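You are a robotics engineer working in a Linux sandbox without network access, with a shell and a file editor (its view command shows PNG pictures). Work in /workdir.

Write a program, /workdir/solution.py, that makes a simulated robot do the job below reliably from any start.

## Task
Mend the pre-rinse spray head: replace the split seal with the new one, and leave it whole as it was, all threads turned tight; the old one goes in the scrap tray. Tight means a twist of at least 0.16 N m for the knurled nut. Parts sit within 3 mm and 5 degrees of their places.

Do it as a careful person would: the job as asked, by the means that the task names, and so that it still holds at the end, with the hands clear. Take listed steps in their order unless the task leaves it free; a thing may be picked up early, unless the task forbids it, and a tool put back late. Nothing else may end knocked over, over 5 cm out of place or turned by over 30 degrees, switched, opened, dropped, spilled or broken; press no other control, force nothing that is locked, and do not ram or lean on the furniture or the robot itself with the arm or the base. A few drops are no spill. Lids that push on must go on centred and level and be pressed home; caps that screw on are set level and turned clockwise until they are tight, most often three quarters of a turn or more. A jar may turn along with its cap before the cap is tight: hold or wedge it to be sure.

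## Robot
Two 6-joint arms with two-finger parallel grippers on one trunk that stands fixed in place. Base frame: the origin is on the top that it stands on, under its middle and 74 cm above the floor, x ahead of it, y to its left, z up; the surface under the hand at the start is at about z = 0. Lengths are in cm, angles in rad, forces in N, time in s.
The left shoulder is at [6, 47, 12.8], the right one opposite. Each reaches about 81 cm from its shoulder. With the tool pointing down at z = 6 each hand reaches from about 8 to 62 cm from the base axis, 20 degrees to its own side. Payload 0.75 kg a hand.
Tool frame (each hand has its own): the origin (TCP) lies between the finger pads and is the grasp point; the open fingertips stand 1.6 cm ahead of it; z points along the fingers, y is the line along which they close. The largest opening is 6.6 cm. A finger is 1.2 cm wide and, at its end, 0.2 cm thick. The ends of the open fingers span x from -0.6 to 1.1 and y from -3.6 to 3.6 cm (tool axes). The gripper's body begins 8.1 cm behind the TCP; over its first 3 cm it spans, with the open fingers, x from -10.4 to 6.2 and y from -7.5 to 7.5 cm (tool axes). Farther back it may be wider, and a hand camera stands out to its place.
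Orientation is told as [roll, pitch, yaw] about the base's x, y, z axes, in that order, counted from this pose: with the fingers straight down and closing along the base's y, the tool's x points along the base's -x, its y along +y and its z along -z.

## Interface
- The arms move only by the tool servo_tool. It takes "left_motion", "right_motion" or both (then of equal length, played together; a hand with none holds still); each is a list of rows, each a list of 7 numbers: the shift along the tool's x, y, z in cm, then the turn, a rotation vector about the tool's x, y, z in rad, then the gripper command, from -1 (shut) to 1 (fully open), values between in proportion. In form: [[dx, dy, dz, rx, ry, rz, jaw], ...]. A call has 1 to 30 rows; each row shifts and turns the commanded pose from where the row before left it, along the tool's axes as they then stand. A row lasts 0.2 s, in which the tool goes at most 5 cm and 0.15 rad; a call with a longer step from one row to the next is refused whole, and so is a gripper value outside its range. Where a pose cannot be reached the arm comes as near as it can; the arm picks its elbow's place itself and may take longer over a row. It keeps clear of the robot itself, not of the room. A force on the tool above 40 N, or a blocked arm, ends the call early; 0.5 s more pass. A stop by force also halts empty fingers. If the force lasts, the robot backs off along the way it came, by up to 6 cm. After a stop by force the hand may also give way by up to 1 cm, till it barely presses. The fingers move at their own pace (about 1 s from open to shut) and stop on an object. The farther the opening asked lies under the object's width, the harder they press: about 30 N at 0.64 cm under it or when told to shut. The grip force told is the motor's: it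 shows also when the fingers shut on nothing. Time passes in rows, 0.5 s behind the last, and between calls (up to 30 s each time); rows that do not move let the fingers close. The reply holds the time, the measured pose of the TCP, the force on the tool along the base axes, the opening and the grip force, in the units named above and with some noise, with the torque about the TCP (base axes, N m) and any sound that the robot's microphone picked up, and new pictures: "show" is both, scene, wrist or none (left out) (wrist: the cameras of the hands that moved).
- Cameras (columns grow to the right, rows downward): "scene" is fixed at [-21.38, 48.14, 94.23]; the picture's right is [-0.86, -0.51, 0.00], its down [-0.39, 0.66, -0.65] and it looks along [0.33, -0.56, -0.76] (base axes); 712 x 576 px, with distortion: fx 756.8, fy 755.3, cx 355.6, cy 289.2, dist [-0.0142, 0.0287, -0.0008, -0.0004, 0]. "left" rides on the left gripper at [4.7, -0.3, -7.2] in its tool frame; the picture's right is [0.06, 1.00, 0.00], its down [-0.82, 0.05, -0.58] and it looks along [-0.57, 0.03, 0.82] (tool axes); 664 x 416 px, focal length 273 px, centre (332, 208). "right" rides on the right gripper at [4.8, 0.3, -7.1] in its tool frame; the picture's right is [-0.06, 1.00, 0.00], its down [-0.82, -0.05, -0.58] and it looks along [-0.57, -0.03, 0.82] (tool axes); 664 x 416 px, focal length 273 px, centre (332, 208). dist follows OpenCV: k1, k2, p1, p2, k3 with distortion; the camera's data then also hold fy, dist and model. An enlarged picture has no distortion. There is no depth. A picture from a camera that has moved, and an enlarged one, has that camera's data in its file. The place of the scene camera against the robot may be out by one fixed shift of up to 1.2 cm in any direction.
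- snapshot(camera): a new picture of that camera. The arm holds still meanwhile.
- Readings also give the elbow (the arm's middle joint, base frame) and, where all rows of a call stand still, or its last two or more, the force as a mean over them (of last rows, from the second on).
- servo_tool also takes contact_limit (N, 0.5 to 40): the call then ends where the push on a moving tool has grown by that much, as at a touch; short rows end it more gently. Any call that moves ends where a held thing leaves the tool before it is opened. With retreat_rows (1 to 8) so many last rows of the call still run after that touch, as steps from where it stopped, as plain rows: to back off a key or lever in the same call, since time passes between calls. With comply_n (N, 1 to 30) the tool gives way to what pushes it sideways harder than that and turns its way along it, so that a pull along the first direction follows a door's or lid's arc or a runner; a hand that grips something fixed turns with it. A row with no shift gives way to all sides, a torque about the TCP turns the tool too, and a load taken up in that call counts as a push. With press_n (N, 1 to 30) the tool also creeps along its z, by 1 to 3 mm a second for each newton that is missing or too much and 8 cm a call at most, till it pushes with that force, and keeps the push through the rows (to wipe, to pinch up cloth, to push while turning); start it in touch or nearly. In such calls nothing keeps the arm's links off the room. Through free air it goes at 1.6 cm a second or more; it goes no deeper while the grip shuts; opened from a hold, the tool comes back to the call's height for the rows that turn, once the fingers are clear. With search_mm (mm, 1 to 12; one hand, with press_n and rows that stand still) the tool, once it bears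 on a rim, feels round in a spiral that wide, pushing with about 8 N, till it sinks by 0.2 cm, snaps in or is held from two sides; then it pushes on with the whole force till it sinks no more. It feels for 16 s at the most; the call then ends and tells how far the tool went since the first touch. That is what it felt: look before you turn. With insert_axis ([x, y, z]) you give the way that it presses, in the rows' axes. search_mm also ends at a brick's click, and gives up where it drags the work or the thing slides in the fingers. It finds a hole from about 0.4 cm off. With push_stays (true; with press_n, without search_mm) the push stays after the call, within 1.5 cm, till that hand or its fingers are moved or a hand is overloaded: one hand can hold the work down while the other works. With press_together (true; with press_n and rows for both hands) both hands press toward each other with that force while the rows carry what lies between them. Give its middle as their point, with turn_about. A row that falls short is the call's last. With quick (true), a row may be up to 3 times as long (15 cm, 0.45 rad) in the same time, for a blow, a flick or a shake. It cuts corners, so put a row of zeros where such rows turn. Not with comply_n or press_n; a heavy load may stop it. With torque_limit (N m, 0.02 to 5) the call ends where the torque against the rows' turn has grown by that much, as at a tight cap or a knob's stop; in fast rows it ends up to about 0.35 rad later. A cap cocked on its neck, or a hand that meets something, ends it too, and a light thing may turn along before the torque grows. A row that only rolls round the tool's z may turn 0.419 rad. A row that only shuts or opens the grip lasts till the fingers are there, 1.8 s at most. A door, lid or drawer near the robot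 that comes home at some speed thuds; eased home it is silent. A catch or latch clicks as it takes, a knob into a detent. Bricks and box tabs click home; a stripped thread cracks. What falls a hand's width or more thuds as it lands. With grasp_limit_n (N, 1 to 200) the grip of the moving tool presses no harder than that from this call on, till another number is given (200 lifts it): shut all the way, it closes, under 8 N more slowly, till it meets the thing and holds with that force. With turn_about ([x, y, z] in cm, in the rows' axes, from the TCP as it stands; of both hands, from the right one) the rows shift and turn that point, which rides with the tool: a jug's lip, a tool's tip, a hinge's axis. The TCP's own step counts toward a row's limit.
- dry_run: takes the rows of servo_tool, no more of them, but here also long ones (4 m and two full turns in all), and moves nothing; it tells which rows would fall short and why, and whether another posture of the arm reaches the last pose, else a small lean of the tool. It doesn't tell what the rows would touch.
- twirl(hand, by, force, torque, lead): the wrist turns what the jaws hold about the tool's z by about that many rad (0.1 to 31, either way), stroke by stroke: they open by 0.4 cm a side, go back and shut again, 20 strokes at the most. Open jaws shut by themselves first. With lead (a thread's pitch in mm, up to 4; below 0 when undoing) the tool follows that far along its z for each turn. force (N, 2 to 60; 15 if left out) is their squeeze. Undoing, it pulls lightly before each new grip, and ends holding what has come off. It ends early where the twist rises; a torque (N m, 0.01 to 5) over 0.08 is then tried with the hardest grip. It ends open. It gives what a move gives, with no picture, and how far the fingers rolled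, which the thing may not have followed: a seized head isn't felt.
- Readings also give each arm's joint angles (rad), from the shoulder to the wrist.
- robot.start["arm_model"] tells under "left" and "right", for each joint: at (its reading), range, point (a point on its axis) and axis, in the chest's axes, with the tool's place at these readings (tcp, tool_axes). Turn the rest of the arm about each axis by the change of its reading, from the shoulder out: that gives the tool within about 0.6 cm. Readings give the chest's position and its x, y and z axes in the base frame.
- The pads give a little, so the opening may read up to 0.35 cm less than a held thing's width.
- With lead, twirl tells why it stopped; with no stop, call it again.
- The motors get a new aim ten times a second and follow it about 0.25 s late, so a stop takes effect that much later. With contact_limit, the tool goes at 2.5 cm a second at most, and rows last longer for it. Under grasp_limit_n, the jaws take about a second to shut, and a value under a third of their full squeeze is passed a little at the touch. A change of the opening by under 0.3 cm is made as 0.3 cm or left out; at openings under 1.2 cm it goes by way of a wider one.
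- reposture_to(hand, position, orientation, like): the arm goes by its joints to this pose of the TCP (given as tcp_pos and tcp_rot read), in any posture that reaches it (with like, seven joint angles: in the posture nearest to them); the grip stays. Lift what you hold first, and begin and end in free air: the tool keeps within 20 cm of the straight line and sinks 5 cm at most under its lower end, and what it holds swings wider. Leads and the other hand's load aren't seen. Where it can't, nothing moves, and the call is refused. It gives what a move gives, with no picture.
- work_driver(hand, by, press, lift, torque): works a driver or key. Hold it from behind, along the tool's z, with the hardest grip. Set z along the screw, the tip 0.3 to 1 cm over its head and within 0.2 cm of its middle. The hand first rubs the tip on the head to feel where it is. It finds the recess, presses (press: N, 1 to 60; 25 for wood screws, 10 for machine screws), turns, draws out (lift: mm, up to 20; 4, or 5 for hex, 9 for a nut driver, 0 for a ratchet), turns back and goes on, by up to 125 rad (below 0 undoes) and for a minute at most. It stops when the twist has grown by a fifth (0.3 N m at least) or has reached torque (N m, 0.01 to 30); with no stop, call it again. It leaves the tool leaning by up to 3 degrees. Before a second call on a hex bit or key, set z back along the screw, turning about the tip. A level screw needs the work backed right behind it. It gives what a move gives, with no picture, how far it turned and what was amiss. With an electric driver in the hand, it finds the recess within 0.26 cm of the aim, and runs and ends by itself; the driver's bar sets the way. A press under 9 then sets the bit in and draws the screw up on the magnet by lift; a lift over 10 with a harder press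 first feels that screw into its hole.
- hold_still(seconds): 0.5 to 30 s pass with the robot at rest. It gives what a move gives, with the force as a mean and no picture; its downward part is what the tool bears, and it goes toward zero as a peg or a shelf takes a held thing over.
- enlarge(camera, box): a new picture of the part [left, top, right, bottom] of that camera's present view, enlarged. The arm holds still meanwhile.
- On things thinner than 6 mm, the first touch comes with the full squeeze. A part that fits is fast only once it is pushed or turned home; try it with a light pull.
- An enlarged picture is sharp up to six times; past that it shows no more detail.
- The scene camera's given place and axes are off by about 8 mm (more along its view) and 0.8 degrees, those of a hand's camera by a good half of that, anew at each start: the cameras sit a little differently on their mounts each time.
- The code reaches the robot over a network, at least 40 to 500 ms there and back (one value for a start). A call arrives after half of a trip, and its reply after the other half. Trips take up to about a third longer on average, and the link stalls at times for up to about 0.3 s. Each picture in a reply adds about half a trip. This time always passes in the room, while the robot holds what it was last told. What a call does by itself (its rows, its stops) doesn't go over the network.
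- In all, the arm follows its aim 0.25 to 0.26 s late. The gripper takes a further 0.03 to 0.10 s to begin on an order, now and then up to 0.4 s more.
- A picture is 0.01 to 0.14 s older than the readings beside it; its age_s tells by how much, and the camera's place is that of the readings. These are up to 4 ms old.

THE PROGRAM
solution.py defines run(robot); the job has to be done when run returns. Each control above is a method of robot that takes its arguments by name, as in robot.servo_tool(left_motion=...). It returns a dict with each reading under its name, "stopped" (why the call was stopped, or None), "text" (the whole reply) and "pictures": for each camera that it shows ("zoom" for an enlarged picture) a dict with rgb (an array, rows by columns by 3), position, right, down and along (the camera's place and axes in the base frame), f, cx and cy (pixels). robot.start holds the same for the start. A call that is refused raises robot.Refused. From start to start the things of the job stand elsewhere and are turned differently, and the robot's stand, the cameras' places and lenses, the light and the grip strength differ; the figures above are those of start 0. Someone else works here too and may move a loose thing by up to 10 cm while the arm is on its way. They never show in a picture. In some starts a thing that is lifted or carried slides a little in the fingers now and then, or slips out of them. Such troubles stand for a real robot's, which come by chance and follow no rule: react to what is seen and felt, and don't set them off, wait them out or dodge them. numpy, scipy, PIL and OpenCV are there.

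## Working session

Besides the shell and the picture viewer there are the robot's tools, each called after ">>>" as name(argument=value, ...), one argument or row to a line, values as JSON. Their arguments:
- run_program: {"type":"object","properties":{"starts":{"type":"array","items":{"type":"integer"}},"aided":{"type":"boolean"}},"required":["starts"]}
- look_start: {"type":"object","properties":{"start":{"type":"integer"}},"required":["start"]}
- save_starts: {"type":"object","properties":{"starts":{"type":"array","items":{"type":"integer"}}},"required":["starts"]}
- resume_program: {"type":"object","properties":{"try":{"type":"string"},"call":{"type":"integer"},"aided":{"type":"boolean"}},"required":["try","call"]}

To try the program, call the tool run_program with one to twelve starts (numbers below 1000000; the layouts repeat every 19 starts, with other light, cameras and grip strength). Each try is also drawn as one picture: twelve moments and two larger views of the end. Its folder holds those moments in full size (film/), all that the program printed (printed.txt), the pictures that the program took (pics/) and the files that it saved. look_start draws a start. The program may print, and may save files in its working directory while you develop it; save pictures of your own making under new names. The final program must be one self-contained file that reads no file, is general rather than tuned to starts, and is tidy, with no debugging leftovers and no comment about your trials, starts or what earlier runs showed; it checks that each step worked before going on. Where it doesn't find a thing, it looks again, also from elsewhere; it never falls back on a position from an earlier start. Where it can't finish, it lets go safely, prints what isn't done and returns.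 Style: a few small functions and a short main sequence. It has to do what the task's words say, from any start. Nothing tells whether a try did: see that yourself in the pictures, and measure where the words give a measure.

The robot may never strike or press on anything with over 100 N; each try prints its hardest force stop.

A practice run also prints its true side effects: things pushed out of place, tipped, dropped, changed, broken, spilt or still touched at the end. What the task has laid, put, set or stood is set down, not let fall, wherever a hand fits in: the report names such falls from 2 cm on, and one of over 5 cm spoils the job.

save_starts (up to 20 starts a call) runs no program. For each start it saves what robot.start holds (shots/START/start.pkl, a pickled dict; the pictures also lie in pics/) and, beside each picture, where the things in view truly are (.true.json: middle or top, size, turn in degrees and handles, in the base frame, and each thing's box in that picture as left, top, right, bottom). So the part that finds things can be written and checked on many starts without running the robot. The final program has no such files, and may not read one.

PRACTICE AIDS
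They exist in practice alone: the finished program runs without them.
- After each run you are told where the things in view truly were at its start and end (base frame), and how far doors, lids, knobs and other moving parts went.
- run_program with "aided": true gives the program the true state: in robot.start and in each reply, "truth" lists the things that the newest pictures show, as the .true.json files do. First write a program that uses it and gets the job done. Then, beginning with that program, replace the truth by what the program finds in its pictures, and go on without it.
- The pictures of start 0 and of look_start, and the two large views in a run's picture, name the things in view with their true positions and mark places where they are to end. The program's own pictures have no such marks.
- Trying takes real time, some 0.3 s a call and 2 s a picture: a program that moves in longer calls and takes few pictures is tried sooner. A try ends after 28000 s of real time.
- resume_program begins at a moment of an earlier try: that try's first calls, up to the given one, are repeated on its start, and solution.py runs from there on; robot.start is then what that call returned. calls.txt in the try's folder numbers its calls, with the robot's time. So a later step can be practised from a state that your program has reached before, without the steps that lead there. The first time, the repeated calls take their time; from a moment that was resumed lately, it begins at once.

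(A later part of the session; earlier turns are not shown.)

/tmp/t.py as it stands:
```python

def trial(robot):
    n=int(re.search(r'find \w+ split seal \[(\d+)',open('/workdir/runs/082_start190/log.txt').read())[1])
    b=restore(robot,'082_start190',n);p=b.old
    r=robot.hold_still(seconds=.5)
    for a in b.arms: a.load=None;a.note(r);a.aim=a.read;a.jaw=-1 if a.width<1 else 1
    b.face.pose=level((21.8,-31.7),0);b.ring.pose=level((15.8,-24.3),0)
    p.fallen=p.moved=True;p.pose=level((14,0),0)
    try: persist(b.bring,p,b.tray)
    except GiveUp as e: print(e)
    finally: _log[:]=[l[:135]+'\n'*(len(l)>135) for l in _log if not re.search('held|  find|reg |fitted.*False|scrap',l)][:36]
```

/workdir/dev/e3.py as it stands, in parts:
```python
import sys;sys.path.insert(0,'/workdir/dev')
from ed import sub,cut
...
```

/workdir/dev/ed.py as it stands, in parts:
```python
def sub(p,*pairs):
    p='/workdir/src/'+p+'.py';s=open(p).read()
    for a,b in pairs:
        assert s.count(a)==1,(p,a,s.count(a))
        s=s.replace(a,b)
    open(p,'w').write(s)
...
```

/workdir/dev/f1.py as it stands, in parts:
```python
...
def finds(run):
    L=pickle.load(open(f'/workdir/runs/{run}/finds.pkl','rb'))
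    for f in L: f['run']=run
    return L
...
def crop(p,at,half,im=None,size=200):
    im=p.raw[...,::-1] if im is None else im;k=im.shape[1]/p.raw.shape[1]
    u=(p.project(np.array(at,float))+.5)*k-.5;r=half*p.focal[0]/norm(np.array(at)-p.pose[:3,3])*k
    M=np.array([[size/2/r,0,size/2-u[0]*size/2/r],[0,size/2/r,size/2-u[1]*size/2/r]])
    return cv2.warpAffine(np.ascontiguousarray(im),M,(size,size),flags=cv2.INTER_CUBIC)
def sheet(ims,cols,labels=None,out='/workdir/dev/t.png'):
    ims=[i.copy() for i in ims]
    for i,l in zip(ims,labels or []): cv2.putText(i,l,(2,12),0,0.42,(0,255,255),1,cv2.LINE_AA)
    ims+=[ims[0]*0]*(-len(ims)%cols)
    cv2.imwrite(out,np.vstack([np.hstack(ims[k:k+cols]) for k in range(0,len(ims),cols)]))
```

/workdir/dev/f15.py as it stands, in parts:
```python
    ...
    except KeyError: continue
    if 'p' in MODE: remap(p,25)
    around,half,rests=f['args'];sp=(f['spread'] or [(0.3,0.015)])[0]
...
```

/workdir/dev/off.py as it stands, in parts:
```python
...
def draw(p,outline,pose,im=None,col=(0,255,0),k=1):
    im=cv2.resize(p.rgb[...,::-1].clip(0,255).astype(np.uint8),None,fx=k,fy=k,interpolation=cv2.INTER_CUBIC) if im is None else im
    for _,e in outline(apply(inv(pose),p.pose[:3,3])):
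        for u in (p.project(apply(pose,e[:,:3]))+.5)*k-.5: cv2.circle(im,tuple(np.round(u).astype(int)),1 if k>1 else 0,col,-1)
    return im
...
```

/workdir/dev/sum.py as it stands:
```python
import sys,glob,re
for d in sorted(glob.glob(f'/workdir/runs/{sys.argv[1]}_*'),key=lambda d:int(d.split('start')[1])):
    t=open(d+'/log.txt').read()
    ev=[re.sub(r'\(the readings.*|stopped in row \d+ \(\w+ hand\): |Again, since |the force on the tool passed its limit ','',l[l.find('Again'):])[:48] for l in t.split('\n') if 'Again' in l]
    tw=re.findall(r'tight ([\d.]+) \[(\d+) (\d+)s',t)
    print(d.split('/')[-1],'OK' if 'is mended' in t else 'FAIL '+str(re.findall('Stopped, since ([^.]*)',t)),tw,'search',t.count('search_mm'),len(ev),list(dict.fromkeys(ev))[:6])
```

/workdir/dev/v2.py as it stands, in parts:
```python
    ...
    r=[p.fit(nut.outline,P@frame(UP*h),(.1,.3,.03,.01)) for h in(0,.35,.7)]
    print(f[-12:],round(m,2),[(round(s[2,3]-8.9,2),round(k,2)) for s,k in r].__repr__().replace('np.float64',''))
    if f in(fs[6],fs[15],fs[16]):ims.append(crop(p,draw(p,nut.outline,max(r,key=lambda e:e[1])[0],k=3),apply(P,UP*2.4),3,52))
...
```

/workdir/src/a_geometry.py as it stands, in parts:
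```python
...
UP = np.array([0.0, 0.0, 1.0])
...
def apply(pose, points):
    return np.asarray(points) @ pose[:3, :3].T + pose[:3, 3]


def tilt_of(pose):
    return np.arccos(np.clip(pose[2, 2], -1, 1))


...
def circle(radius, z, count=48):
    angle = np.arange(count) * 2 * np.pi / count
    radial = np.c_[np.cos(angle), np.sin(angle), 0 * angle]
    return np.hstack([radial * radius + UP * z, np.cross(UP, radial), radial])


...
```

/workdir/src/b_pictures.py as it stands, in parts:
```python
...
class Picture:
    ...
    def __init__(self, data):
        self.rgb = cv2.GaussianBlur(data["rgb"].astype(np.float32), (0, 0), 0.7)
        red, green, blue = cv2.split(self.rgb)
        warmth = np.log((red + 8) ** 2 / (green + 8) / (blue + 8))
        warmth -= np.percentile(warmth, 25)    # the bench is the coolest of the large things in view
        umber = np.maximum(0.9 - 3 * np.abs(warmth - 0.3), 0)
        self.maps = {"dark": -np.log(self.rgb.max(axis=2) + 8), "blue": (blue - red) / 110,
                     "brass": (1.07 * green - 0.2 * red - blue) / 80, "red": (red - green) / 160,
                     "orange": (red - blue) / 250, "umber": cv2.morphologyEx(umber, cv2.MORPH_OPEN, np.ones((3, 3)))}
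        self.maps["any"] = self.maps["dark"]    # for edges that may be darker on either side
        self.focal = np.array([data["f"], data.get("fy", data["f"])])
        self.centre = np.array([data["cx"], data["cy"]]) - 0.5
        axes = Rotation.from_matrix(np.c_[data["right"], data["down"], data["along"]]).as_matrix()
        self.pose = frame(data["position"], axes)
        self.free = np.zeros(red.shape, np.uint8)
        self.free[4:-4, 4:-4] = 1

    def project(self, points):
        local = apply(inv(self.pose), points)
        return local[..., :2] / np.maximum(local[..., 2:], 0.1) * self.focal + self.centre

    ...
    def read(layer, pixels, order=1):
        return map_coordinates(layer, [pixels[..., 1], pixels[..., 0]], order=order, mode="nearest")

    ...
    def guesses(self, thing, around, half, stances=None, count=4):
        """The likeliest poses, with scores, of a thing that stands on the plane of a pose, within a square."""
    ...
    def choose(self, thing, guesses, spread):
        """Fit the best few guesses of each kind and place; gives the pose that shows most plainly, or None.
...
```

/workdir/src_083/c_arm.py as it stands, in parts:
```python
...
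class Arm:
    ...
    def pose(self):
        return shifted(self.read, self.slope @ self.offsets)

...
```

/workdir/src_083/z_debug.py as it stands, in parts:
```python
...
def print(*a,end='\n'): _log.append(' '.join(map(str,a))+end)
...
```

```bash
cd /workdir && cat > dev/f17.py <<'E'
from dev.f1 import *
from collections import defaultdict
D=defaultdict(list)
for run in [os.path.basename(r) for pat in sys.argv[1:] for r in sorted(glob.glob(f'/workdir/runs/{pat}*'))]:
    for f in finds(run):
        around,half,rests=f['args']
        if f['name']=='split seal' and f['raw'] is not None and f['result'] is not None:
            try:p=pic(f)
            except KeyError: continue
            r,g,b=cv2.split(p.rgb);w=np.log((r+8)**2/(g+8)/(b+8));w0=np.percentile(w,25)
            ref=np.median(r[(w<np.percentile(w,40))]);ref2=np.percentile(r,60);ref3=np.percentile(g,75)
            pts=p.project(apply(f['result'],circle(1.5,0.9,24)[:,:3]*(1,f['squash'],1)));ok=p.read(p.free,pts,0)>0
            out=p.project(apply(f['result'],circle(2.4,0.,24)[:,:3]));ok2=p.read(p.free,out,0)>0
            if ok.sum()<5: continue
            key=('loose' if rests else 'held','near' if p.pose[2,3]-around[2,3]<16 else 'far')
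            D[key].append((np.median(p.read(w,pts)[ok])-w0,np.median(p.read(r,pts)[ok]),np.percentile(p.read(r,pts)[ok],85),ref,ref2,ref3,np.median(p.read(r,pts)[ok])/ref3,np.percentile(p.read(r,out)[ok2],10)/ref3,np.median(p.read(r,out)[ok2])/ref3,np.median(p.read(w,out)[ok2])-w0))
for k,v in D.items(): print(k,len(v),'\n w R R85 ref ref2 ref3 R/ref3 out10 outmed wout\n',np.percentile(v,[0,10,50,90,100],axis=0))
E
python3 -m dev.f17 079 080 065 083
```

```text
('held', 'near') 120 
 w R R85 ref ref2 ref3 R/ref3 out10 outmed wout
 [[  0.17  25.47  40.67  66.01  72.15  83.78   0.22   0.29   0.75  -0.01]
 [  0.2   29.27  50.    94.79  93.88  99.16   0.26   0.75   1.02   0.01]
 [  0.23  39.2   60.66 124.65 121.97 124.38   0.31   0.95   1.67   1.78]
 [  0.25  54.27  75.08 156.93 150.19 155.08   0.39   1.15   1.86   1.85]
 [  0.27  63.92  91.28 179.56 170.88 176.88   0.46   1.27   1.98   1.87]]
('loose', 'far') 92 
 w R R85 ref ref2 ref3 R/ref3 out10 outmed wout
 [[  0.12  40.41  55.31  95.37  91.02 102.12   0.24   0.36   0.49  -0.01]
 [  0.19  60.74  64.56 107.12 105.32 113.68   0.48   0.71   0.81  -0.  ]
 [  0.2   72.79  77.74 132.34 130.11 135.79   0.56   1.25   1.34   1.46]
 [  0.23  95.31 102.28 172.37 161.54 168.64   0.61   1.43   1.51   1.57]
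 [  1.03 159.68 180.5  188.53 178.01 191.95   0.93   1.62   1.69   1.69]]
('loose', 'near') 30 
 w R R85 ref ref2 ref3 R/ref3 out10 outmed wout
 [[  0.19  34.58  50.22  74.32  77.11  86.9    0.28   0.32   0.56  -0.03]
 [  0.2   40.83  55.38 100.64  90.83 105.55   0.29   0.35   0.59  -0.01]
 [  0.22  51.51  66.41 120.97 111.83 124.27   0.45   0.52   0.75   0.01]
 [  0.27  69.44  84.43 154.33 138.16 147.71   0.55   0.68   0.86   0.02]
 [  0.29  79.8   87.76 163.71 147.16 166.59   0.57   0.74   0.9    0.04]]
```

```bash
cd /workdir && cp src/b_pictures.py /tmp/b_ps.py && cat > /tmp/var.py <<'E'
import sys,re
s=open('/tmp/b_ps.py').read()
s=s.replace("np.maximum(0.9 - 3 * np.abs(warmth - 0.3), 0)",sys.argv[1])
open('/workdir/src/b_pictures.py','w').write(s)
E
sed -i "s/if 'p' in MODE: remap/if 0: remap/" dev/f15.py
for v in "np.minimum.reduce([4*warmth, 2*(1.1-red/np.percentile(green,75)), 2*(1.7-warmth)]).clip(0,0.8)" "np.minimum.reduce([4*warmth, 2*(1.0-red/np.percentile(green,75)), 1.5*(1.4-warmth)]).clip(0,0.8)"; do echo "== $v"; python3 /tmp/var.py "$v"; python3 -m dev.f16 079 080 065 | grep split; python3 -m dev.f15 x | sed 's/np.float64//g'; done
```

```text
== np.minimum.reduce([4*warmth, 2*(1.1-red/np.percentile(green,75)), 2*(1.7-warmth)]).clip(0,0.8)
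('split seal', 'held/fit', 0.3, 'near') 120 lost 0 zold [-0.64 -0.03  0.1 ] znew [-0.61  0.17  0.3 ] dxy [0.11 0.18] m [0.8  0.94]
('split seal', 'loose', 0.3, 'far') 85 lost 0 zold [-0.97 -0.47 -0.14] znew [-0.75 -0.25  0.34] dxy [0.05 0.19] m [0.75 0.99]
('split seal', 'loose', 0.3, 'near') 30 lost 0 zold [-0.37 -0.23 -0.14] znew [-0.37 -0.21 -0.08] dxy [0.01 0.02] m [0.9  0.96]
265 13 (0.6, 0.25) [12.1 -0.2  0.9] -> (array([12. , -0.1,  1.6]), (-0.3), (88.0)) 0.92
268 2 (0.6, 0.25) None -> (array([12.2,  0.1,  2. ]), (0.2), (94.0)) 0.96
272 13 (0.05, 0.03) [ 6.  -0.3  2. ] -> None 0
277 2 (0.6, 0.25) None -> None 0
281 13 (0.6, 0.25) [12.  -0.2  1.1] -> (array([12.1, -0.2,  2. ]), (0.2), (97.0)) 1.0
286 2 (0.6, 0.25) [12.2  0.1  1.3] -> (array([12.1,  0.1,  2.1]), (0.2), (94.0)) 0.94
289 2 (0.6, 0.25) None -> (array([12.2,  0.1,  1.9]), (0.1), (95.0)) 0.83
294 13 (0.6, 0.25) None -> (array([ 22.1, -12.2,   2. ]), (0.1), (73.0)) 0.69
302 22 (0.6, 0.25) [20.7  1.5  1.3] -> (array([20.5,  1.5,  1.5]), (-0.4), (95.0)) 0.88
310 13 (0.6, 0.25) [ 14.9 -10.1   1.9] -> (array([ 17.6, -10.6,   1.5]), (-0.3), (77.0)) 0.63
320 13 (0.6, 0.25) [13.4  1.1  0.4] -> (array([25.2, -8.1,  1.7]), (-0.1), (66.0)) 0.69
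== np.minimum.reduce([4*warmth, 2*(1.0-red/np.percentile(green,75)), 1.5*(1.4-warmth)]).clip(0,0.8)
('split seal', 'held/fit', 0.3, 'near') 120 lost 0 zold [-0.64 -0.03  0.1 ] znew [-0.61 -0.04  0.11] dxy [0.02 0.1 ] m [0.71 0.87]
('split seal', 'loose', 0.3, 'far') 85 lost 0 zold [-0.97 -0.47 -0.14] znew [-1.   -0.47  0.  ] dxy [0.01 0.04] m [0.94 1.  ]
('split seal', 'loose', 0.3, 'near') 30 lost 0 zold [-0.37 -0.23 -0.14] znew [-0.36 -0.21 -0.08] dxy [0.01 0.02] m [0.9  0.96]
265 13 (0.6, 0.25) [12.1 -0.2  0.9] -> (array([12. , -0.1,  1.5]), (-0.3), (89.0)) 1.0
268 2 (0.6, 0.25) None -> (array([12.2,  0.1,  1.9]), (0.1), (93.0)) 0.94
272 13 (0.05, 0.03) [ 6.  -0.3  2. ] -> None 0
277 2 (0.6, 0.25) None -> (array([ 4.6, -0.1,  2.6]), (0.7), (92.0)) 0.65
281 13 (0.6, 0.25) [12.  -0.2  1.1] -> (array([12. , -0.2,  1.8]), (-0.0), (95.0)) 0.98
286 2 (0.6, 0.25) [12.2  0.1  1.3] -> (array([12.2,  0.1,  1.7]), (-0.1), (93.0)) 0.98
289 2 (0.6, 0.25) None -> (array([12.2,  0.1,  1.9]), (0.1), (94.0)) 0.94
294 13 (0.6, 0.25) None -> (array([ 22., -12.,   2.]), (0.2), (73.0)) 0.69
302 22 (0.6, 0.25) [20.7  1.5  1.3] -> (array([21.8,  4.8,  1.7]), (-0.2), (96.0)) 0.9
310 13 (0.6, 0.25) [ 14.9 -10.1   1.9] -> (array([ 14.9, -10.2,   1.7]), (-0.1), (104.0)) 0.65
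320 13 (0.6, 0.25) [13.4  1.1  0.4] -> (array([26.3, -8.1,  0.7]), (-0.2), (13.0)) 0.79
```

```bash
cd /workdir && python3 - <<'E'
import sys;sys.path.insert(0,'/workdir/dev')
from ed import *
import shutil;shutil.copy('/tmp/b_ps.py','/workdir/src/b_pictures.py')
sub('b_pictures',("""        warmth -= np.percentile(warmth, 25)    # the bench is the coolest of the large things in view
        umber = np.maximum(0.9 - 3 * np.abs(warmth - 0.3), 0)
""","""        warmth -= np.percentile(warmth, 25)    # the bench is cool and light, the split seal a little warmer and dark
        umber = np.minimum.reduce([4 * warmth, 2.1 - 1.5 * warmth, 2 - 2 * red / np.percentile(green, 75)]).clip(0, 0.8)
"""))
E
awk 'length>120' src/[a-d]*.py; ls runs/*/finds.pkl | cut -d/ -f2 | cut -c1-3 | uniq | tr '\n' ' '; time python3 -m dev.f16 063 064 068 071 053 052 2>&1| tail -12
```

```text
036 037 038 039 040 041 042 043 044 045 046 047 048 049 050 051 052 053 054 055 056 057 058 059 060 061 062 063 064 065 066 067 068 069 070 071 072 073 074 075 076 077 078 079 080 082 083 ('new seal', 'held/fit', 0.3, 'near') 268 lost 0 zold [-0.17  0.03  0.33] znew [-0.16  0.04  0.33] dxy [0.   0.01] m [0.92 1.  ]
('new seal', 'loose', 0.3, 'far') 102 lost 0 zold [-0.56 -0.3   0.4 ] znew [-0.55 -0.3   1.8 ] dxy [ 0.   13.29] m [0.74 1.  ]
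('new seal', 'loose', 0.3, 'near') 176 lost 0 zold [-0.34 -0.15  0.  ] znew [-0.34 -0.15  0.  ] dxy [0.   0.01] m [0.97 1.  ]
('new seal', 'loose', 0.6, 'far') 3 lost 0 zold [0.48 0.88 0.93] znew [0.56 1.74 1.83] dxy [0.31 0.66] m [0.97 1.  ]
('new seal', 'loose', 0.6, 'near') 4 lost 0 zold [0.53 1.06 1.17] znew [1.57 1.71 2.01] dxy [0.56 0.73] m [0.71 0.83]
('split seal', 'held/fit', 0.3, 'near') 249 lost 0 zold [-0.67 -0.03  0.33] znew [-0.62 -0.03  0.28] dxy [0.03 0.18] m [0.71 0.89]
('split seal', 'loose', 0.3, 'far') 165 lost 1 zold [-1.02 -0.37 -0.14] znew [-1.   -0.38  0.  ] dxy [0.01 0.06] m [0.79 0.99]
('split seal', 'loose', 0.3, 'near') 78 lost 0 zold [-0.7  -0.23 -0.1 ] znew [-0.65 -0.2  -0.05] dxy [0.01 0.04] m [0.75 0.96]
('split seal', 'loose', 0.6, 'far') 14 lost 5 zold [-0.89  0.05  0.54] znew [-0.87  0.3   0.71] dxy [ 0.34 29.48] m [0.64 0.91]
('split seal', 'loose', 0.6, 'near') 4 lost 0 zold [-0.31 -0.07  0.14] znew [-0.31 -0.09  0.11] dxy [0.02 0.05] m [0.85 0.9 ]
real	1m49.792s
user	2m37.638s
sys	0m2.818s
```

```bash
cd /workdir && cat > dev/f18.py <<'E'
from dev.f1 import *
from multiprocessing import Pool
def one(run):
    out=[];cv2.setNumThreads(1)
    for f in finds(run):
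        around,half,rests=f['args']
        if 'seal' in f['name'] and f['raw'] is not None and f['result'] is not None and half<30 and rests:
            try:p=pic(f)
            except KeyError: continue
            t=things[f['name']];t.squash=f['squash'];sp=(f['spread'] or [(0.3,0.015)])[0]
            G=p.guesses(t,around,half,t.rests if rests else None)
            q=p.choose(t,G,lambda g:sp if sp[1]>.07 else (0.3,0.015) if g[2,2]>0.9 else (0.05,0.03))
            mid=lambda q:None if q is None else apply(q,UP*.45).round(1)
            if q is None or norm(mid(q)-mid(f['result']))>0.5:
                lab=f"{run} {f['n']} {mid(f['result'])} {np.degrees(tilt_of(f['result'])):.0f} -> {mid(q)} {0 if q is None else np.degrees(tilt_of(q)):.0f} true {f['truth'][0]['centre'] if f['truth'] else None}"
                im=draw(p,t.outline,f['result'],col=(0,0,255))
                if q is not None: im=draw(p,t.outline,q,im)
                out.append((lab,crop(p,mid(f['result']),6,im,260)))
    return out
if __name__=='__main__':
    runs=[os.path.basename(r) for pat in sys.argv[1:] for r in sorted(glob.glob(f'/workdir/runs/{pat}*')) if os.path.exists(r+'/finds.pkl')]
    with Pool(2) as P: R=sum(P.map(one,runs),[])
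    for l,_ in R: print(l)
    sheet([i for _,i in R],6,[l[:18] for l,_ in R])
E
python3 -m dev.f18 063 064 068 071 053 052
```

```text
071_start1012 439 [ 11.2 -30.1   0.5] 0 -> [ 11.5 -29.2   1.8] 90 true [13.3, -29.6, 1.7]
071_start1012 491 [ 11.3 -30.2   0.5] 0 -> [ 11.5 -29.2   1.8] 90 true [13.3, -29.6, 1.7]
071_start1012 497 [ 13.1 -29.2   0.8] 1 -> [ 12.5 -28.6   1.8] 90 true [13.3, -29.6, 1.7]
071_start1012 516 [ 13.1 -28.5   1.3] 35 -> [ 12.4 -28.4   1.8] 89 true [13.3, -29.6, 1.7]
071_start1012 523 [ 13.1 -28.5   1.4] 31 -> [ 12.3 -28.3   2. ] 88 true [13.3, -29.6, 1.7]
071_start1012 526 [ 13.  -28.6   1.5] 37 -> [ 12.6 -28.4   1.8] 88 true [13.3, -29.6, 1.7]
071_start1012 707 [ 19.9 -18.9   0.2] 24 -> [ 11.9 -29.2   1.8] 93 true [12.6, -30.0, 1.7]
071_start1018 375 [ 15.  -15.9   0.9] 44 -> [ 14.4 -16.1   1.6] 92 true [15.2, -15.2, 1.6]
053_start112 739 [14.5 31.8  0.6] 9 -> [11.9 20.4  1. ] 29 true None
053_start112 762 [14.4 31.6  0.7] 8 -> [12.  20.4  1. ] 32 true None
053_start112 785 [14.5 31.7  0.6] 9 -> [11.9 20.5  0.6] 26 true None
053_start112 809 [10.5 21.4 -0.4] 31 -> None 0 true None
053_start112 816 [14.9  5.3  0.5] 24 -> [12.1 20.4  0.7] 32 true None
053_start112 838 [4.7 3.7 0.7] 10 -> None 0 true None
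053_start112 883 [4.6 3.7 0.5] 11 -> None 0 true None
053_start112 928 [4.8 3.6 0.6] 20 -> None 0 true None
053_start112 992 [ 8.9 21.8  0.5] 13 -> None 0 true None
053_start112 1024 [10.5 21.4 -0.4] 29 -> None 0 true None
053_start112 1037 [12.4  0.3  0.8] 17 -> [12.3 20.7  0.9] 50 true None
053_start112 1094 [ 8.7 22.1  0.5] 12 -> [34.   7.2  0.6] 35 true None
```

View /workdir/dev/t.png

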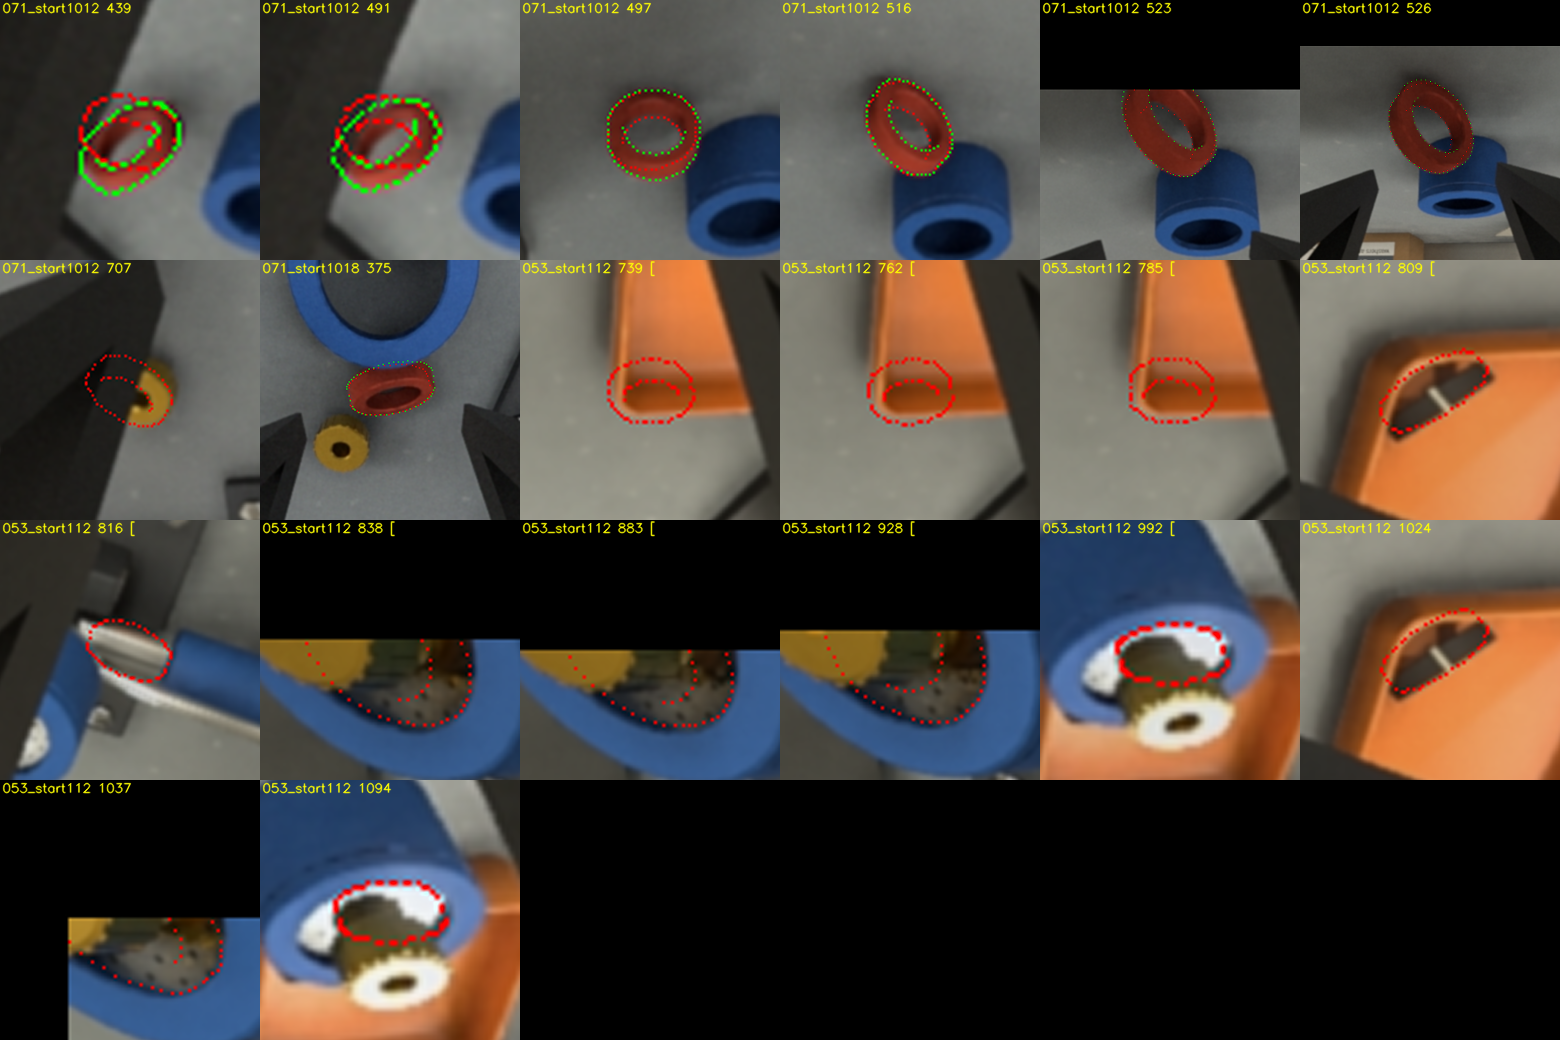

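```bash
cd /workdir && dev/mk /tmp/t.py
```

```text
1350 solution.py
```

>>> resume_program(
  try="081_start190",
  call=321,
  aided=true,
)

```text
start 190: the program ran to its end; ended at 593 s after 136 calls; force stops 0; side effects: none; picture: runs/084_start190/film.png
truly, at the start (base frame, cm): new seal middle [6.5, -14.9, 0.5], turned -117.0 degrees; spray face middle [17.5, -8.0, 8.4], turned -90.0 degrees; bumper ring middle [17.5, -8.0, 7.7], turned -90.0 degrees; knurled nut middle [17.5, -8.0, 9.9], turned -90.0 degrees; spray scrap top [15.1, 6.8, 0.4], turned -110.0 degrees; leaflet middle [53.6, -8.1, 13.3], turned -86.0 degrees; tap spares box middle [56.5, -54.0, 5.0], turned -95.0 degrees
truly, at the end (base frame, cm): new seal middle [6.5, -14.9, 0.5], turned -117.0 degrees; spray face middle [21.1, -30.5, 0.5], turned -83.0 degrees; bumper ring middle [15.1, -23.1, 1.7], turned -89.0 degrees; knurled nut middle [21.1, -21.5, 1.1], turned 119.0 degrees; split seal middle [16.5, 7.5, 0.9], turned 105.0 degrees; spray scrap top [16.6, 7.6, 0.4], turned -112.0 degrees; scrap tray middle [16.6, 7.6, 1.3], turned -112.0 degrees; tap spares box middle [56.5, -54.0, 5.0], turned -95.0 degrees; leaflet middle [53.6, -8.1, 13.3], turned -86.0 degrees
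   grasp [-0.52  0.    0.6 ]
   sight split seal True 0.96 [12.04 -0.14 -0.36] tilt 89.0 69.0 z 16.0  true [10.7, 1.0, 1.7] tilt 90
  pick left split seal [265 421s]
   grasp [1.2  0.68 0.6 ]
   sight split seal True 1.0 [12.24  0.11 -0.24] tilt 87.8 69.0 z 8.3  true [10.7, 1.0, 1.7] tilt 90
   sight split seal True 0.87 [12.21  0.09 -0.27] tilt 89.4 69.0 z 5.7  true [10.7, 1.0, 1.7] tilt 90
   creep True [0.1  0.34 0.76] F [0.5, -5.0, 3.5]
Again, since the fingers shut to 0.0 cm, not on the split seal.
   grasp [-0.26  0.    0.  ]
   sight split seal True 0.99 [11.07 -2.44 -0.54] tilt 0.1 0.0 z 15.9  true [9.7, -1.4, 0.5] tilt 180
  pick left split seal [296 462s]
   grasp [ 0.   0.  -1.1]
   sight split seal True 0.96 [11.18 -2.28 -0.28] tilt 0.5 0.0 z 5.4  true [9.7, -1.4, 0.5] tilt 180
   sight split seal True 0.94 [11.18 -2.28 -0.23] tilt 0.9 -0.0 z 2.7  true [9.7, -1.4, 0.5] tilt 180
   creep True [-0.    0.08  0.68] F [-1.7, 16.0, 1.3]
Again, since the fingers shut to 0.0 cm, not on the split seal.
   grasp [-1.57 -0.17  0.  ]
   sight split seal True 0.99 [11.04 -2.07 -0.5 ] tilt 0.1 0.0 z 16.2  true [9.8, -0.9, 0.5] tilt 180
  pick left split seal [322 495s]
   grasp [1.05 0.34 0.6 ]
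   sight split seal True 0.99 [11.22 -1.65 -0.27] tilt 0.3 0.0 z 5.8  true [9.8, -0.9, 0.5] tilt 180
   sight split seal True 0.96 [11.2  -1.65 -0.2 ] tilt 0.3 0.0 z 2.6  true [9.8, -0.9, 0.5] tilt 180
   creep False [-0.03  0.13  0.  ] F [-2.1, 12.6, 2.9]
   shut 1.7 32.9
  lay_down left split seal [337 518s]
   place [23.3 18.   0. ] 0
   creep True [ 0.05 -0.06 -0.06] F [-8.7, 11.3, 3.3]
   grasp [-1.05  0.    0.  ]
   sight split seal True 1.0 [23.34 17.69 -0.55] tilt 0.1 0.0 z 16.1  true [22.2, 18.8, 0.5] tilt 180
  pick left split seal [359 549s]
   sight split seal True 0.97 [23.45 18.03 -0.24] tilt 0.1 0.0 z 5.6  true [22.2, 18.8, 0.5] tilt 180
   sight split seal True 0.96 [23.4  18.06 -0.16] tilt 0.4 0.0 z 2.7  true [22.2, 18.8, 0.5] tilt 180
   creep False [-0.16  0.04 -0.06] F [-0.4, 4.2, 3.4]
   shut 1.7 32.4
  put_in_tray left split seal [369 564s]
   creep False [-0.08  0.01 -0.18] F [-3.3, 11.8, 2.1]
```

```bash
cd /workdir && dev/mk && rm -rf src_083 && cp -r src src_084
```

```text
1339 solution.py
```

>>> run_program(
  starts=[196,197,198,199,200,201,202,203,204,205,206,207],
)

```text
start 196: the program ran to its end; ended at 990 s after 701 calls; force stops 0; side effects: none; picture: runs/085_start196/film.png
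truly, at the start (base frame, cm): new seal middle [5.5, -11.7, 0.5], turned 90.0 degrees; spray face middle [12.5, 2.0, 8.4], turned -90.0 degrees; bumper ring middle [12.5, 2.0, 7.7], turned -90.0 degrees; knurled nut middle [12.5, 2.0, 9.9], turned -90.0 degrees; spray scrap top [6.4, 22.8, 0.4], turned -95.0 degrees; leaflet middle [44.4, -4.4, 13.3], turned -80.0 degrees; scrap tray middle [6.4, 22.8, 1.3], turned -95.0 degrees
truly, at the end (base frame, cm): spray face middle [12.6, 2.0, 8.4], turned -96.0 degrees; bumper ring middle [12.5, 2.0, 7.7], turned -94.0 degrees; knurled nut middle [12.5, 2.0, 9.9], turned 92.0 degrees; split seal middle [6.3, 22.9, 0.9], turned -92.0 degrees; spray scrap top [6.4, 22.8, 0.4], turned -95.0 degrees; tap spares box middle [51.5, -44.0, 5.0], turned -95.0 degrees; scrap tray middle [6.4, 22.8, 1.3], turned -95.0 degrees
Again, since the spray face slipped out of the fingers.
The spray head is mended.

start 197: the program ran to its end; ended at 1267 s after 803 calls; force stops 0; side effects: none; picture: runs/085_start197/film.png
truly, at the start (base frame, cm): new seal middle [10.6, -21.4, 0.5], turned -161.0 degrees; spray face middle [22.5, 2.0, 8.4], turned -90.0 degrees; bumper ring middle [22.5, 2.0, 7.7], turned -90.0 degrees; knurled nut middle [22.5, 2.0, 9.9], turned -90.0 degrees; spray scrap top [14.6, 22.5, 0.4], turned -87.0 degrees; leaflet middle [57.9, -2.9, 13.3], turned -96.0 degrees; scrap tray middle [14.6, 22.5, 1.3], turned -87.0 degrees
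truly, at the end (base frame, cm): spray face middle [22.5, 2.0, 8.4], turned -106.0 degrees; bumper ring middle [22.5, 2.0, 7.7], turned -104.0 degrees; knurled nut middle [22.5, 2.0, 9.9], turned -69.0 degrees; split seal middle [14.6, 22.6, 0.9], turned -101.0 degrees; spray scrap top [14.6, 22.5, 0.4], turned -87.0 degrees; scrap tray middle [14.6, 22.5, 1.3], turned -87.0 degrees; tap spares box middle [61.5, -44.0, 5.0], turned -95.0 degrees
Again, since the knurled nut slipped out of the fingers.
The spray head is mended.

start 198: the program ran to its end; ended at 1030 s after 716 calls; force stops 0; side effects: none; picture: runs/085_start198/film.png
truly, at the start (base frame, cm): new seal middle [29.5, -17.4, 0.5], turned 41.0 degrees; spray face middle [27.5, -8.0, 8.4], turned -90.0 degrees; bumper ring middle [27.5, -8.0, 7.7], turned -90.0 degrees; knurled nut middle [27.5, -8.0, 9.9], turned -90.0 degrees; spray scrap top [35.7, 22.9, 0.4], turned -97.0 degrees; scrap tray middle [35.7, 22.9, 1.3], turned -97.0 degrees; leaflet middle [66.7, 0.0, 13.3], turned -93.0 degrees
truly, at the end (base frame, cm): spray face middle [27.5, -8.0, 8.4], turned -97.0 degrees; bumper ring middle [27.5, -8.0, 7.7], turned -86.0 degrees; knurled nut middle [27.5, -8.0, 9.9], turned 59.0 degrees; split seal middle [35.8, 22.9, 0.9], turned -84.0 degrees; spray scrap top [35.7, 22.9, 0.4], turned -97.0 degrees; scrap tray middle [35.7, 22.9, 1.3], turned -97.0 degrees
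The spray head is mended.

start 199: the program ran to its end; ended at 857 s after 754 calls; force stops 0; side effects: none; picture: runs/085_start199/film.png
truly, at the start (base frame, cm): new seal middle [30.3, -14.0, 0.5], turned 179.0 degrees; spray face middle [27.5, -3.0, 8.4], turned -90.0 degrees; bumper ring middle [27.5, -3.0, 7.7], turned -90.0 degrees; knurled nut middle [27.5, -3.0, 9.9], turned -90.0 degrees; spray scrap top [18.2, 11.6, 0.4], turned -53.0 degrees; leaflet middle [58.4, 5.7, 13.3], turned -102.0 degrees; scrap tray middle [18.2, 11.6, 1.3], turned -53.0 degrees
truly, at the end (base frame, cm): spray face middle [27.5, -3.0, 8.4], turned -98.0 degrees; bumper ring middle [27.5, -3.0, 7.7], turned -90.0 degrees; knurled nut middle [27.5, -3.0, 9.9], turned 71.0 degrees; split seal middle [18.1, 11.7, 0.9], turned -164.0 degrees; spray scrap top [18.2, 11.6, 0.4], turned -53.0 degrees; tap spares box middle [66.5, -49.0, 5.0], turned -95.0 degrees
The spray head is mended.

start 200: the program ran to its end; ended at 1010 s after 703 calls; force stops 0; side effects: none; picture: runs/085_start200/film.png
truly, at the start (base frame, cm): new seal middle [15.8, -15.7, 0.5], turned -110.0 degrees; spray face middle [22.5, -13.0, 8.4], turned -90.0 degrees; bumper ring middle [22.5, -13.0, 7.7], turned -90.0 degrees; knurled nut middle [22.5, -13.0, 9.9], turned -90.0 degrees; spray scrap top [16.1, 6.0, 0.4], turned -91.0 degrees; leaflet middle [48.2, -1.4, 13.3], turned -72.0 degrees
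truly, at the end (base frame, cm): spray face middle [22.6, -13.0, 8.4], turned -151.0 degrees; bumper ring middle [22.5, -13.0, 7.7], turned -90.0 degrees; knurled nut middle [22.5, -13.0, 9.9], turned 54.0 degrees; split seal middle [16.0, 6.2, 0.9], turned -89.0 degrees; spray scrap top [16.1, 6.0, 0.4], turned -91.0 degrees; tap spares box middle [61.5, -59.0, 5.0], turned -95.0 degrees
Again, since the new seal is no longer under the hand.
Again, since the spray face wasn't where it was last seen.
The spray head is mended.

start 201: the program ran to its end; ended at 1033 s after 688 calls; force stops 0; side effects: none; picture: runs/085_start201/film.png
truly, at the start (base frame, cm): new seal middle [23.6, -19.6, 0.5], turned -61.0 degrees; spray face middle [12.5, -3.0, 8.4], turned -90.0 degrees; bumper ring middle [12.5, -3.0, 7.7], turned -90.0 degrees; knurled nut middle [12.5, -3.0, 9.9], turned -90.0 degrees; spray scrap top [7.9, 26.0, 0.4], turned -105.0 degrees; leaflet middle [51.1, -8.9, 13.3], turned -92.0 degrees; scrap tray middle [7.9, 26.0, 1.3], turned -105.0 degrees
truly, at the end (base frame, cm): spray face middle [12.6, -3.0, 8.4], turned -92.0 degrees; bumper ring middle [12.5, -3.0, 7.7], turned -106.0 degrees; knurled nut middle [12.5, -3.0, 9.9], turned 91.0 degrees; split seal middle [7.9, 26.1, 0.9], turned -100.0 degrees; spray scrap top [7.9, 26.0, 0.4], turned -105.0 degrees; tap spares box middle [51.5, -49.0, 5.0], turned -95.0 degrees; scrap tray middle [7.9, 26.0, 1.3], turned -105.0 degrees
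The spray head is mended.

start 202: the program ran to its end; ended at 1000 s after 841 calls; force stops 0; side effects: none; picture: runs/085_start202/film.png
truly, at the start (base frame, cm): new seal middle [20.1, -10.7, 0.5], turned -40.0 degrees; spray face middle [27.5, -13.0, 8.4], turned -90.0 degrees; bumper ring middle [27.5, -13.0, 7.7], turned -90.0 degrees; knurled nut middle [27.5, -13.0, 9.9], turned -90.0 degrees; spray scrap top [24.1, 15.1, 0.4], turned -77.0 degrees; scrap tray middle [24.1, 15.1, 1.3], turned -77.0 degrees; leaflet middle [60.9, -7.3, 13.3], turned -96.0 degrees
truly, at the end (base frame, cm): spray face middle [27.5, -13.0, 8.4], turned -90.0 degrees; bumper ring middle [27.5, -13.0, 7.7], turned -86.0 degrees; knurled nut middle [27.5, -13.0, 9.9], turned 99.0 degrees; split seal middle [23.8, 15.4, 0.9], turned -137.0 degrees; spray scrap top [24.1, 15.1, 0.4], turned -77.0 degrees; scrap tray middle [24.1, 15.1, 1.3], turned -77.0 degrees
Again, since the split seal is no longer under the hand.
The spray head is mended.

start 203: the program ran to its end; ended at 938 s after 761 calls; force stops 0; side effects: none; picture: runs/085_start203/film.png
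truly, at the start (base frame, cm): new seal middle [13.5, -11.2, 0.5], turned -158.0 degrees; spray face middle [32.5, -8.0, 8.4], turned -90.0 degrees; bumper ring middle [32.5, -8.0, 7.7], turned -90.0 degrees; knurled nut middle [32.5, -8.0, 9.9], turned -90.0 degrees; spray scrap top [22.9, 5.4, 0.4], turned -120.0 degrees; scrap tray middle [22.9, 5.4, 1.3], turned -120.0 degrees; leaflet middle [59.5, -14.4, 13.3], turned -107.0 degrees
truly, at the end (base frame, cm): spray face middle [32.5, -8.0, 8.4], turned -92.0 degrees; bumper ring middle [32.5, -8.0, 7.7], turned -88.0 degrees; knurled nut middle [32.5, -8.0, 9.9], turned 68.0 degrees; split seal middle [22.9, 5.5, 0.9], turned -46.0 degrees; spray scrap top [22.9, 5.4, 0.4], turned -120.0 degrees
The spray head is mended.

start 204: the program ran to its end; ended at 826 s after 747 calls; force stops 0; side effects: none; picture: runs/085_start204/film.png
truly, at the start (base frame, cm): new seal middle [12.6, -9.2, 0.5], turned 152.0 degrees; spray face middle [22.5, 2.0, 8.4], turned -90.0 degrees; bumper ring middle [22.5, 2.0, 7.7], turned -90.0 degrees; knurled nut middle [22.5, 2.0, 9.9], turned -90.0 degrees; spray scrap top [19.7, 31.0, 0.4], turned -116.0 degrees; scrap tray middle [19.7, 31.0, 1.3], turned -116.0 degrees; leaflet middle [56.7, 3.6, 13.3], turned -87.0 degrees
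truly, at the end (base frame, cm): spray face middle [22.5, 2.1, 8.4], turned -101.0 degrees; bumper ring middle [22.5, 2.0, 7.7], turned -91.0 degrees; knurled nut middle [22.5, 2.0, 9.9], turned 100.0 degrees; split seal middle [19.4, 31.1, 0.9], turned -90.0 degrees; spray scrap top [19.7, 31.0, 0.4], turned -116.0 degrees; scrap tray middle [19.7, 31.0, 1.3], turned -116.0 degrees; tap spares box middle [61.5, -44.0, 5.0], turned -95.0 degrees
The spray head is mended.

start 205: the program ran to its end; ended at 891 s after 742 calls; force stops 0; side effects: none; picture: runs/085_start205/film.png
truly, at the start (base frame, cm): new seal middle [12.0, -19.2, 0.5], turned -101.0 degrees; spray face middle [17.5, -8.0, 8.4], turned -90.0 degrees; bumper ring middle [17.5, -8.0, 7.7], turned -90.0 degrees; knurled nut middle [17.5, -8.0, 9.9], turned -90.0 degrees; spray scrap top [24.5, 8.8, 0.4], turned -62.0 degrees; leaflet middle [52.5, -15.8, 13.3], turned -105.0 degrees; tap spares box middle [56.5, -54.0, 5.0], turned -95.0 degrees; scrap tray middle [24.5, 8.8, 1.3], turned -62.0 degrees
truly, at the end (base frame, cm): spray face middle [17.4, -7.9, 8.4], turned -91.0 degrees; bumper ring middle [17.5, -8.0, 7.7], turned -107.0 degrees; knurled nut middle [17.5, -8.0, 9.9], turned 64.0 degrees; split seal middle [24.5, 8.8, 0.9], turned -83.0 degrees; spray scrap top [24.5, 8.8, 0.4], turned -62.0 degrees; tap spares box middle [56.5, -54.0, 5.0], turned -95.0 degrees; leaflet middle [52.5, -15.8, 13.3], turned -105.0 degrees
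The spray head is mended.

start 206: the program ran to its end; ended at 907 s after 786 calls; force stops 0; side effects: none; picture: runs/085_start206/film.png
truly, at the start (base frame, cm): new seal middle [33.6, 8.1, 0.5], turned 70.0 degrees; spray face middle [22.5, 2.0, 8.4], turned -90.0 degrees; bumper ring middle [22.5, 2.0, 7.7], turned -90.0 degrees; knurled nut middle [22.5, 2.0, 9.9], turned -90.0 degrees; spray scrap top [10.4, 15.5, 0.4], turned -88.0 degrees; leaflet middle [59.7, 12.5, 13.3], turned -97.0 degrees; scrap tray middle [10.4, 15.5, 1.3], turned -88.0 degrees
truly, at the end (base frame, cm): spray face middle [22.5, 2.0, 8.4], turned -135.0 degrees; bumper ring middle [22.5, 2.0, 7.7], turned -91.0 degrees; knurled nut middle [22.5, 2.0, 9.9], turned 77.0 degrees; split seal middle [10.3, 15.6, 0.9], turned -91.0 degrees; spray scrap top [10.4, 15.5, 0.4], turned -88.0 degrees; tap spares box middle [61.5, -44.0, 5.0], turned -95.0 degrees; scrap tray middle [10.4, 15.5, 1.3], turned -88.0 degrees
Again, since the spray face slipped out of the fingers.
The spray head is mended.

start 207: the program ran to its end; ended at 1274 s after 951 calls; force stops 0; side effects: none; picture: runs/085_start207/film.png
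truly, at the start (base frame, cm): new seal middle [7.6, -13.5, 0.5], turned 163.0 degrees; spray face middle [12.5, 7.0, 8.4], turned -90.0 degrees; bumper ring middle [12.5, 7.0, 7.7], turned -90.0 degrees; knurled nut middle [12.5, 7.0, 9.9], turned -90.0 degrees; spray scrap top [11.9, 25.7, 0.4], turned -106.0 degrees; tap spares box middle [51.5, -39.0, 5.0], turned -95.0 degrees; leaflet middle [44.4, 13.4, 13.3], turned -104.0 degrees; scrap tray middle [11.9, 25.7, 1.3], turned -106.0 degrees
truly, at the end (base frame, cm): spray face middle [12.5, 7.0, 8.4], turned -94.0 degrees; bumper ring middle [12.5, 7.0, 7.7], turned 75.0 degrees; knurled nut middle [12.5, 7.0, 9.9], turned -6.0 degrees; split seal middle [11.9, 26.7, 0.9], turned -75.0 degrees; spray scrap top [11.9, 26.6, 0.4], turned -102.0 degrees; tap spares box middle [51.5, -39.0, 5.0], turned -95.0 degrees; scrap tray middle [11.9, 26.6, 1.3], turned -102.0 degrees; leaflet middle [44.4, 13.4, 13.3], turned -104.0 degrees
Again, since the knurled nut slipped out of the fingers.
Again, since the scrap tray wasn't where it was last seen.
Again, since the knurled nut wasn't where it was last seen.
Again, since the bumper ring slipped out of the fingers.
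The spray head is mended.
```

```bash
cd /workdir && python3 dev/sum.py 085; grep -n -A14 "spray face wasn't\|new seal is no longer" runs/085_start200/log.txt | cut -c1-150 | head -60
```

```text
085_start196 OK [('0.35', '685', '964')] search 2 1 ['the spray face slipped out of the fingers.']
085_start197 OK [('0.3', '786', '1237')] search 1 1 ['the knurled nut slipped out of the fingers.']
085_start198 OK [('0.32', '692', '989')] search 1 0 []
085_start199 OK [('0.32', '729', '820')] search 1 0 []
085_start200 OK [('0.27', '681', '971')] search 1 3 ['the new seal is no longer under the hand.', "the spray face wasn't where it was last seen."]
085_start201 OK [('0.3', '666', '990')] search 2 0 []
085_start202 OK [('0.35', '818', '964')] search 1 1 ['the split seal is no longer under the hand.']
085_start203 OK [('0.38', '739', '900')] search 0 0 []
085_start204 OK [('0.32', '730', '804')] search 1 0 []
085_start205 OK [('0.3', '719', '854')] search 2 0 []
085_start206 OK [('0.4', '769', '885')] search 2 1 ['the spray face slipped out of the fingers.']
085_start207 OK [('0.31', '934', '1250')] search 1 6 ['the knurled nut slipped out of the fingers.', "the scrap tray wasn't where it was last seen.", "the knurled nut wasn't where it was last seen.", 'the bumper ring slipped out of the fingers.']
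96:Again, since the new seal is no longer under the hand.
97-  find right new seal [341 483s]
98-   grasp [-1.05  0.    0.  ]
99-   sight new seal True 1.0 [  8.38 -27.79  -0.47] tilt 0.2 0.0 z 16.2 
100-  pick right new seal [344 490s]
101-   grasp [0.79 0.   0.  ]
102-   sight new seal True 1.0 [  8.47 -27.65  -0.26] tilt 0.2 0.0 z 5.4 
103-   sight new seal True 1.0 [  8.43 -27.67  -0.22] tilt 0.4 0.0 z 2.8 
104-   creep False [-0.06  0.03  0.01] F [-1.7, -7.8, 1.4]
105-   shut 1.73 32.7
106-  fit_on right new seal [356 509s]
107-   held new seal 0.98 [0.31 0.02 1.8 ] [ 2.39 -0.21] w 1.73 bel [ 21.54 -13.15  14.77] 
108-   held new seal 0.98 [0.29 0.01 1.82] [ 2.61 -0.68] w 1.73 bel [ 21.51 -13.41  11.47] 
109-   creep False [ 0.07  0.01 -0.08] F [-0.5, -2.2, 1.5]
110-   held new seal 1.0 [0.27 0.02 1.72] [ 1.58 -1.62] w 3.45 bel [ 21.46 -13.35   9.07] 
--
118:Again, since the spray face wasn't where it was last seen.
119-  find right spray face [402 566s]
120-   grasp [-0.87  0.    0.  ]
121-   sight spray face False 0.48 [ 15.47 -26.74  -0.05] tilt 0.0 40.0 z 16.3 
122:Again, since the spray face wasn't where it was last seen.
123-  find right spray face [411 584s]
124-   grasp [0.79 0.   0.  ]
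125-   sight spray face True 0.6 [ 15.43 -26.77   0.15] tilt 0.1 -0.0 z 15.9 
126-  pick right spray face [413 588s]
127-   grasp [1.05 0.   0.  ]
128-   sight spray face True 0.99 [ 15.41 -26.67  -0.01] tilt 0.3 31.0 z 6.2 
129-   sight spray face True 0.99 [ 15.41 -26.66  -0.02] tilt 0.3 31.0 z 3.3 
130-   creep False [-0.01 -0.01  0.01] F [-3.6, -7.9, 0.7]
131-   shut 4.6 33.0
132-  fit_on right spray face [426 606s]
133-   held spray face 0.98 [ 0.23 -0.01  2.02] [2.83 0.06] w 4.6 bel [ 21.23 -13.34  14.73] 
134-   held spray face 0.96 [ 0.23 -0.    2.01] [ 2.9  -0.15] w 4.6 bel [ 21.4  -13.3   11.45] 
135-   creep True [0.01 0.06 0.15] F [-4.5, -5.7, 0.5]
136-  find right spray face [449 631s]
```

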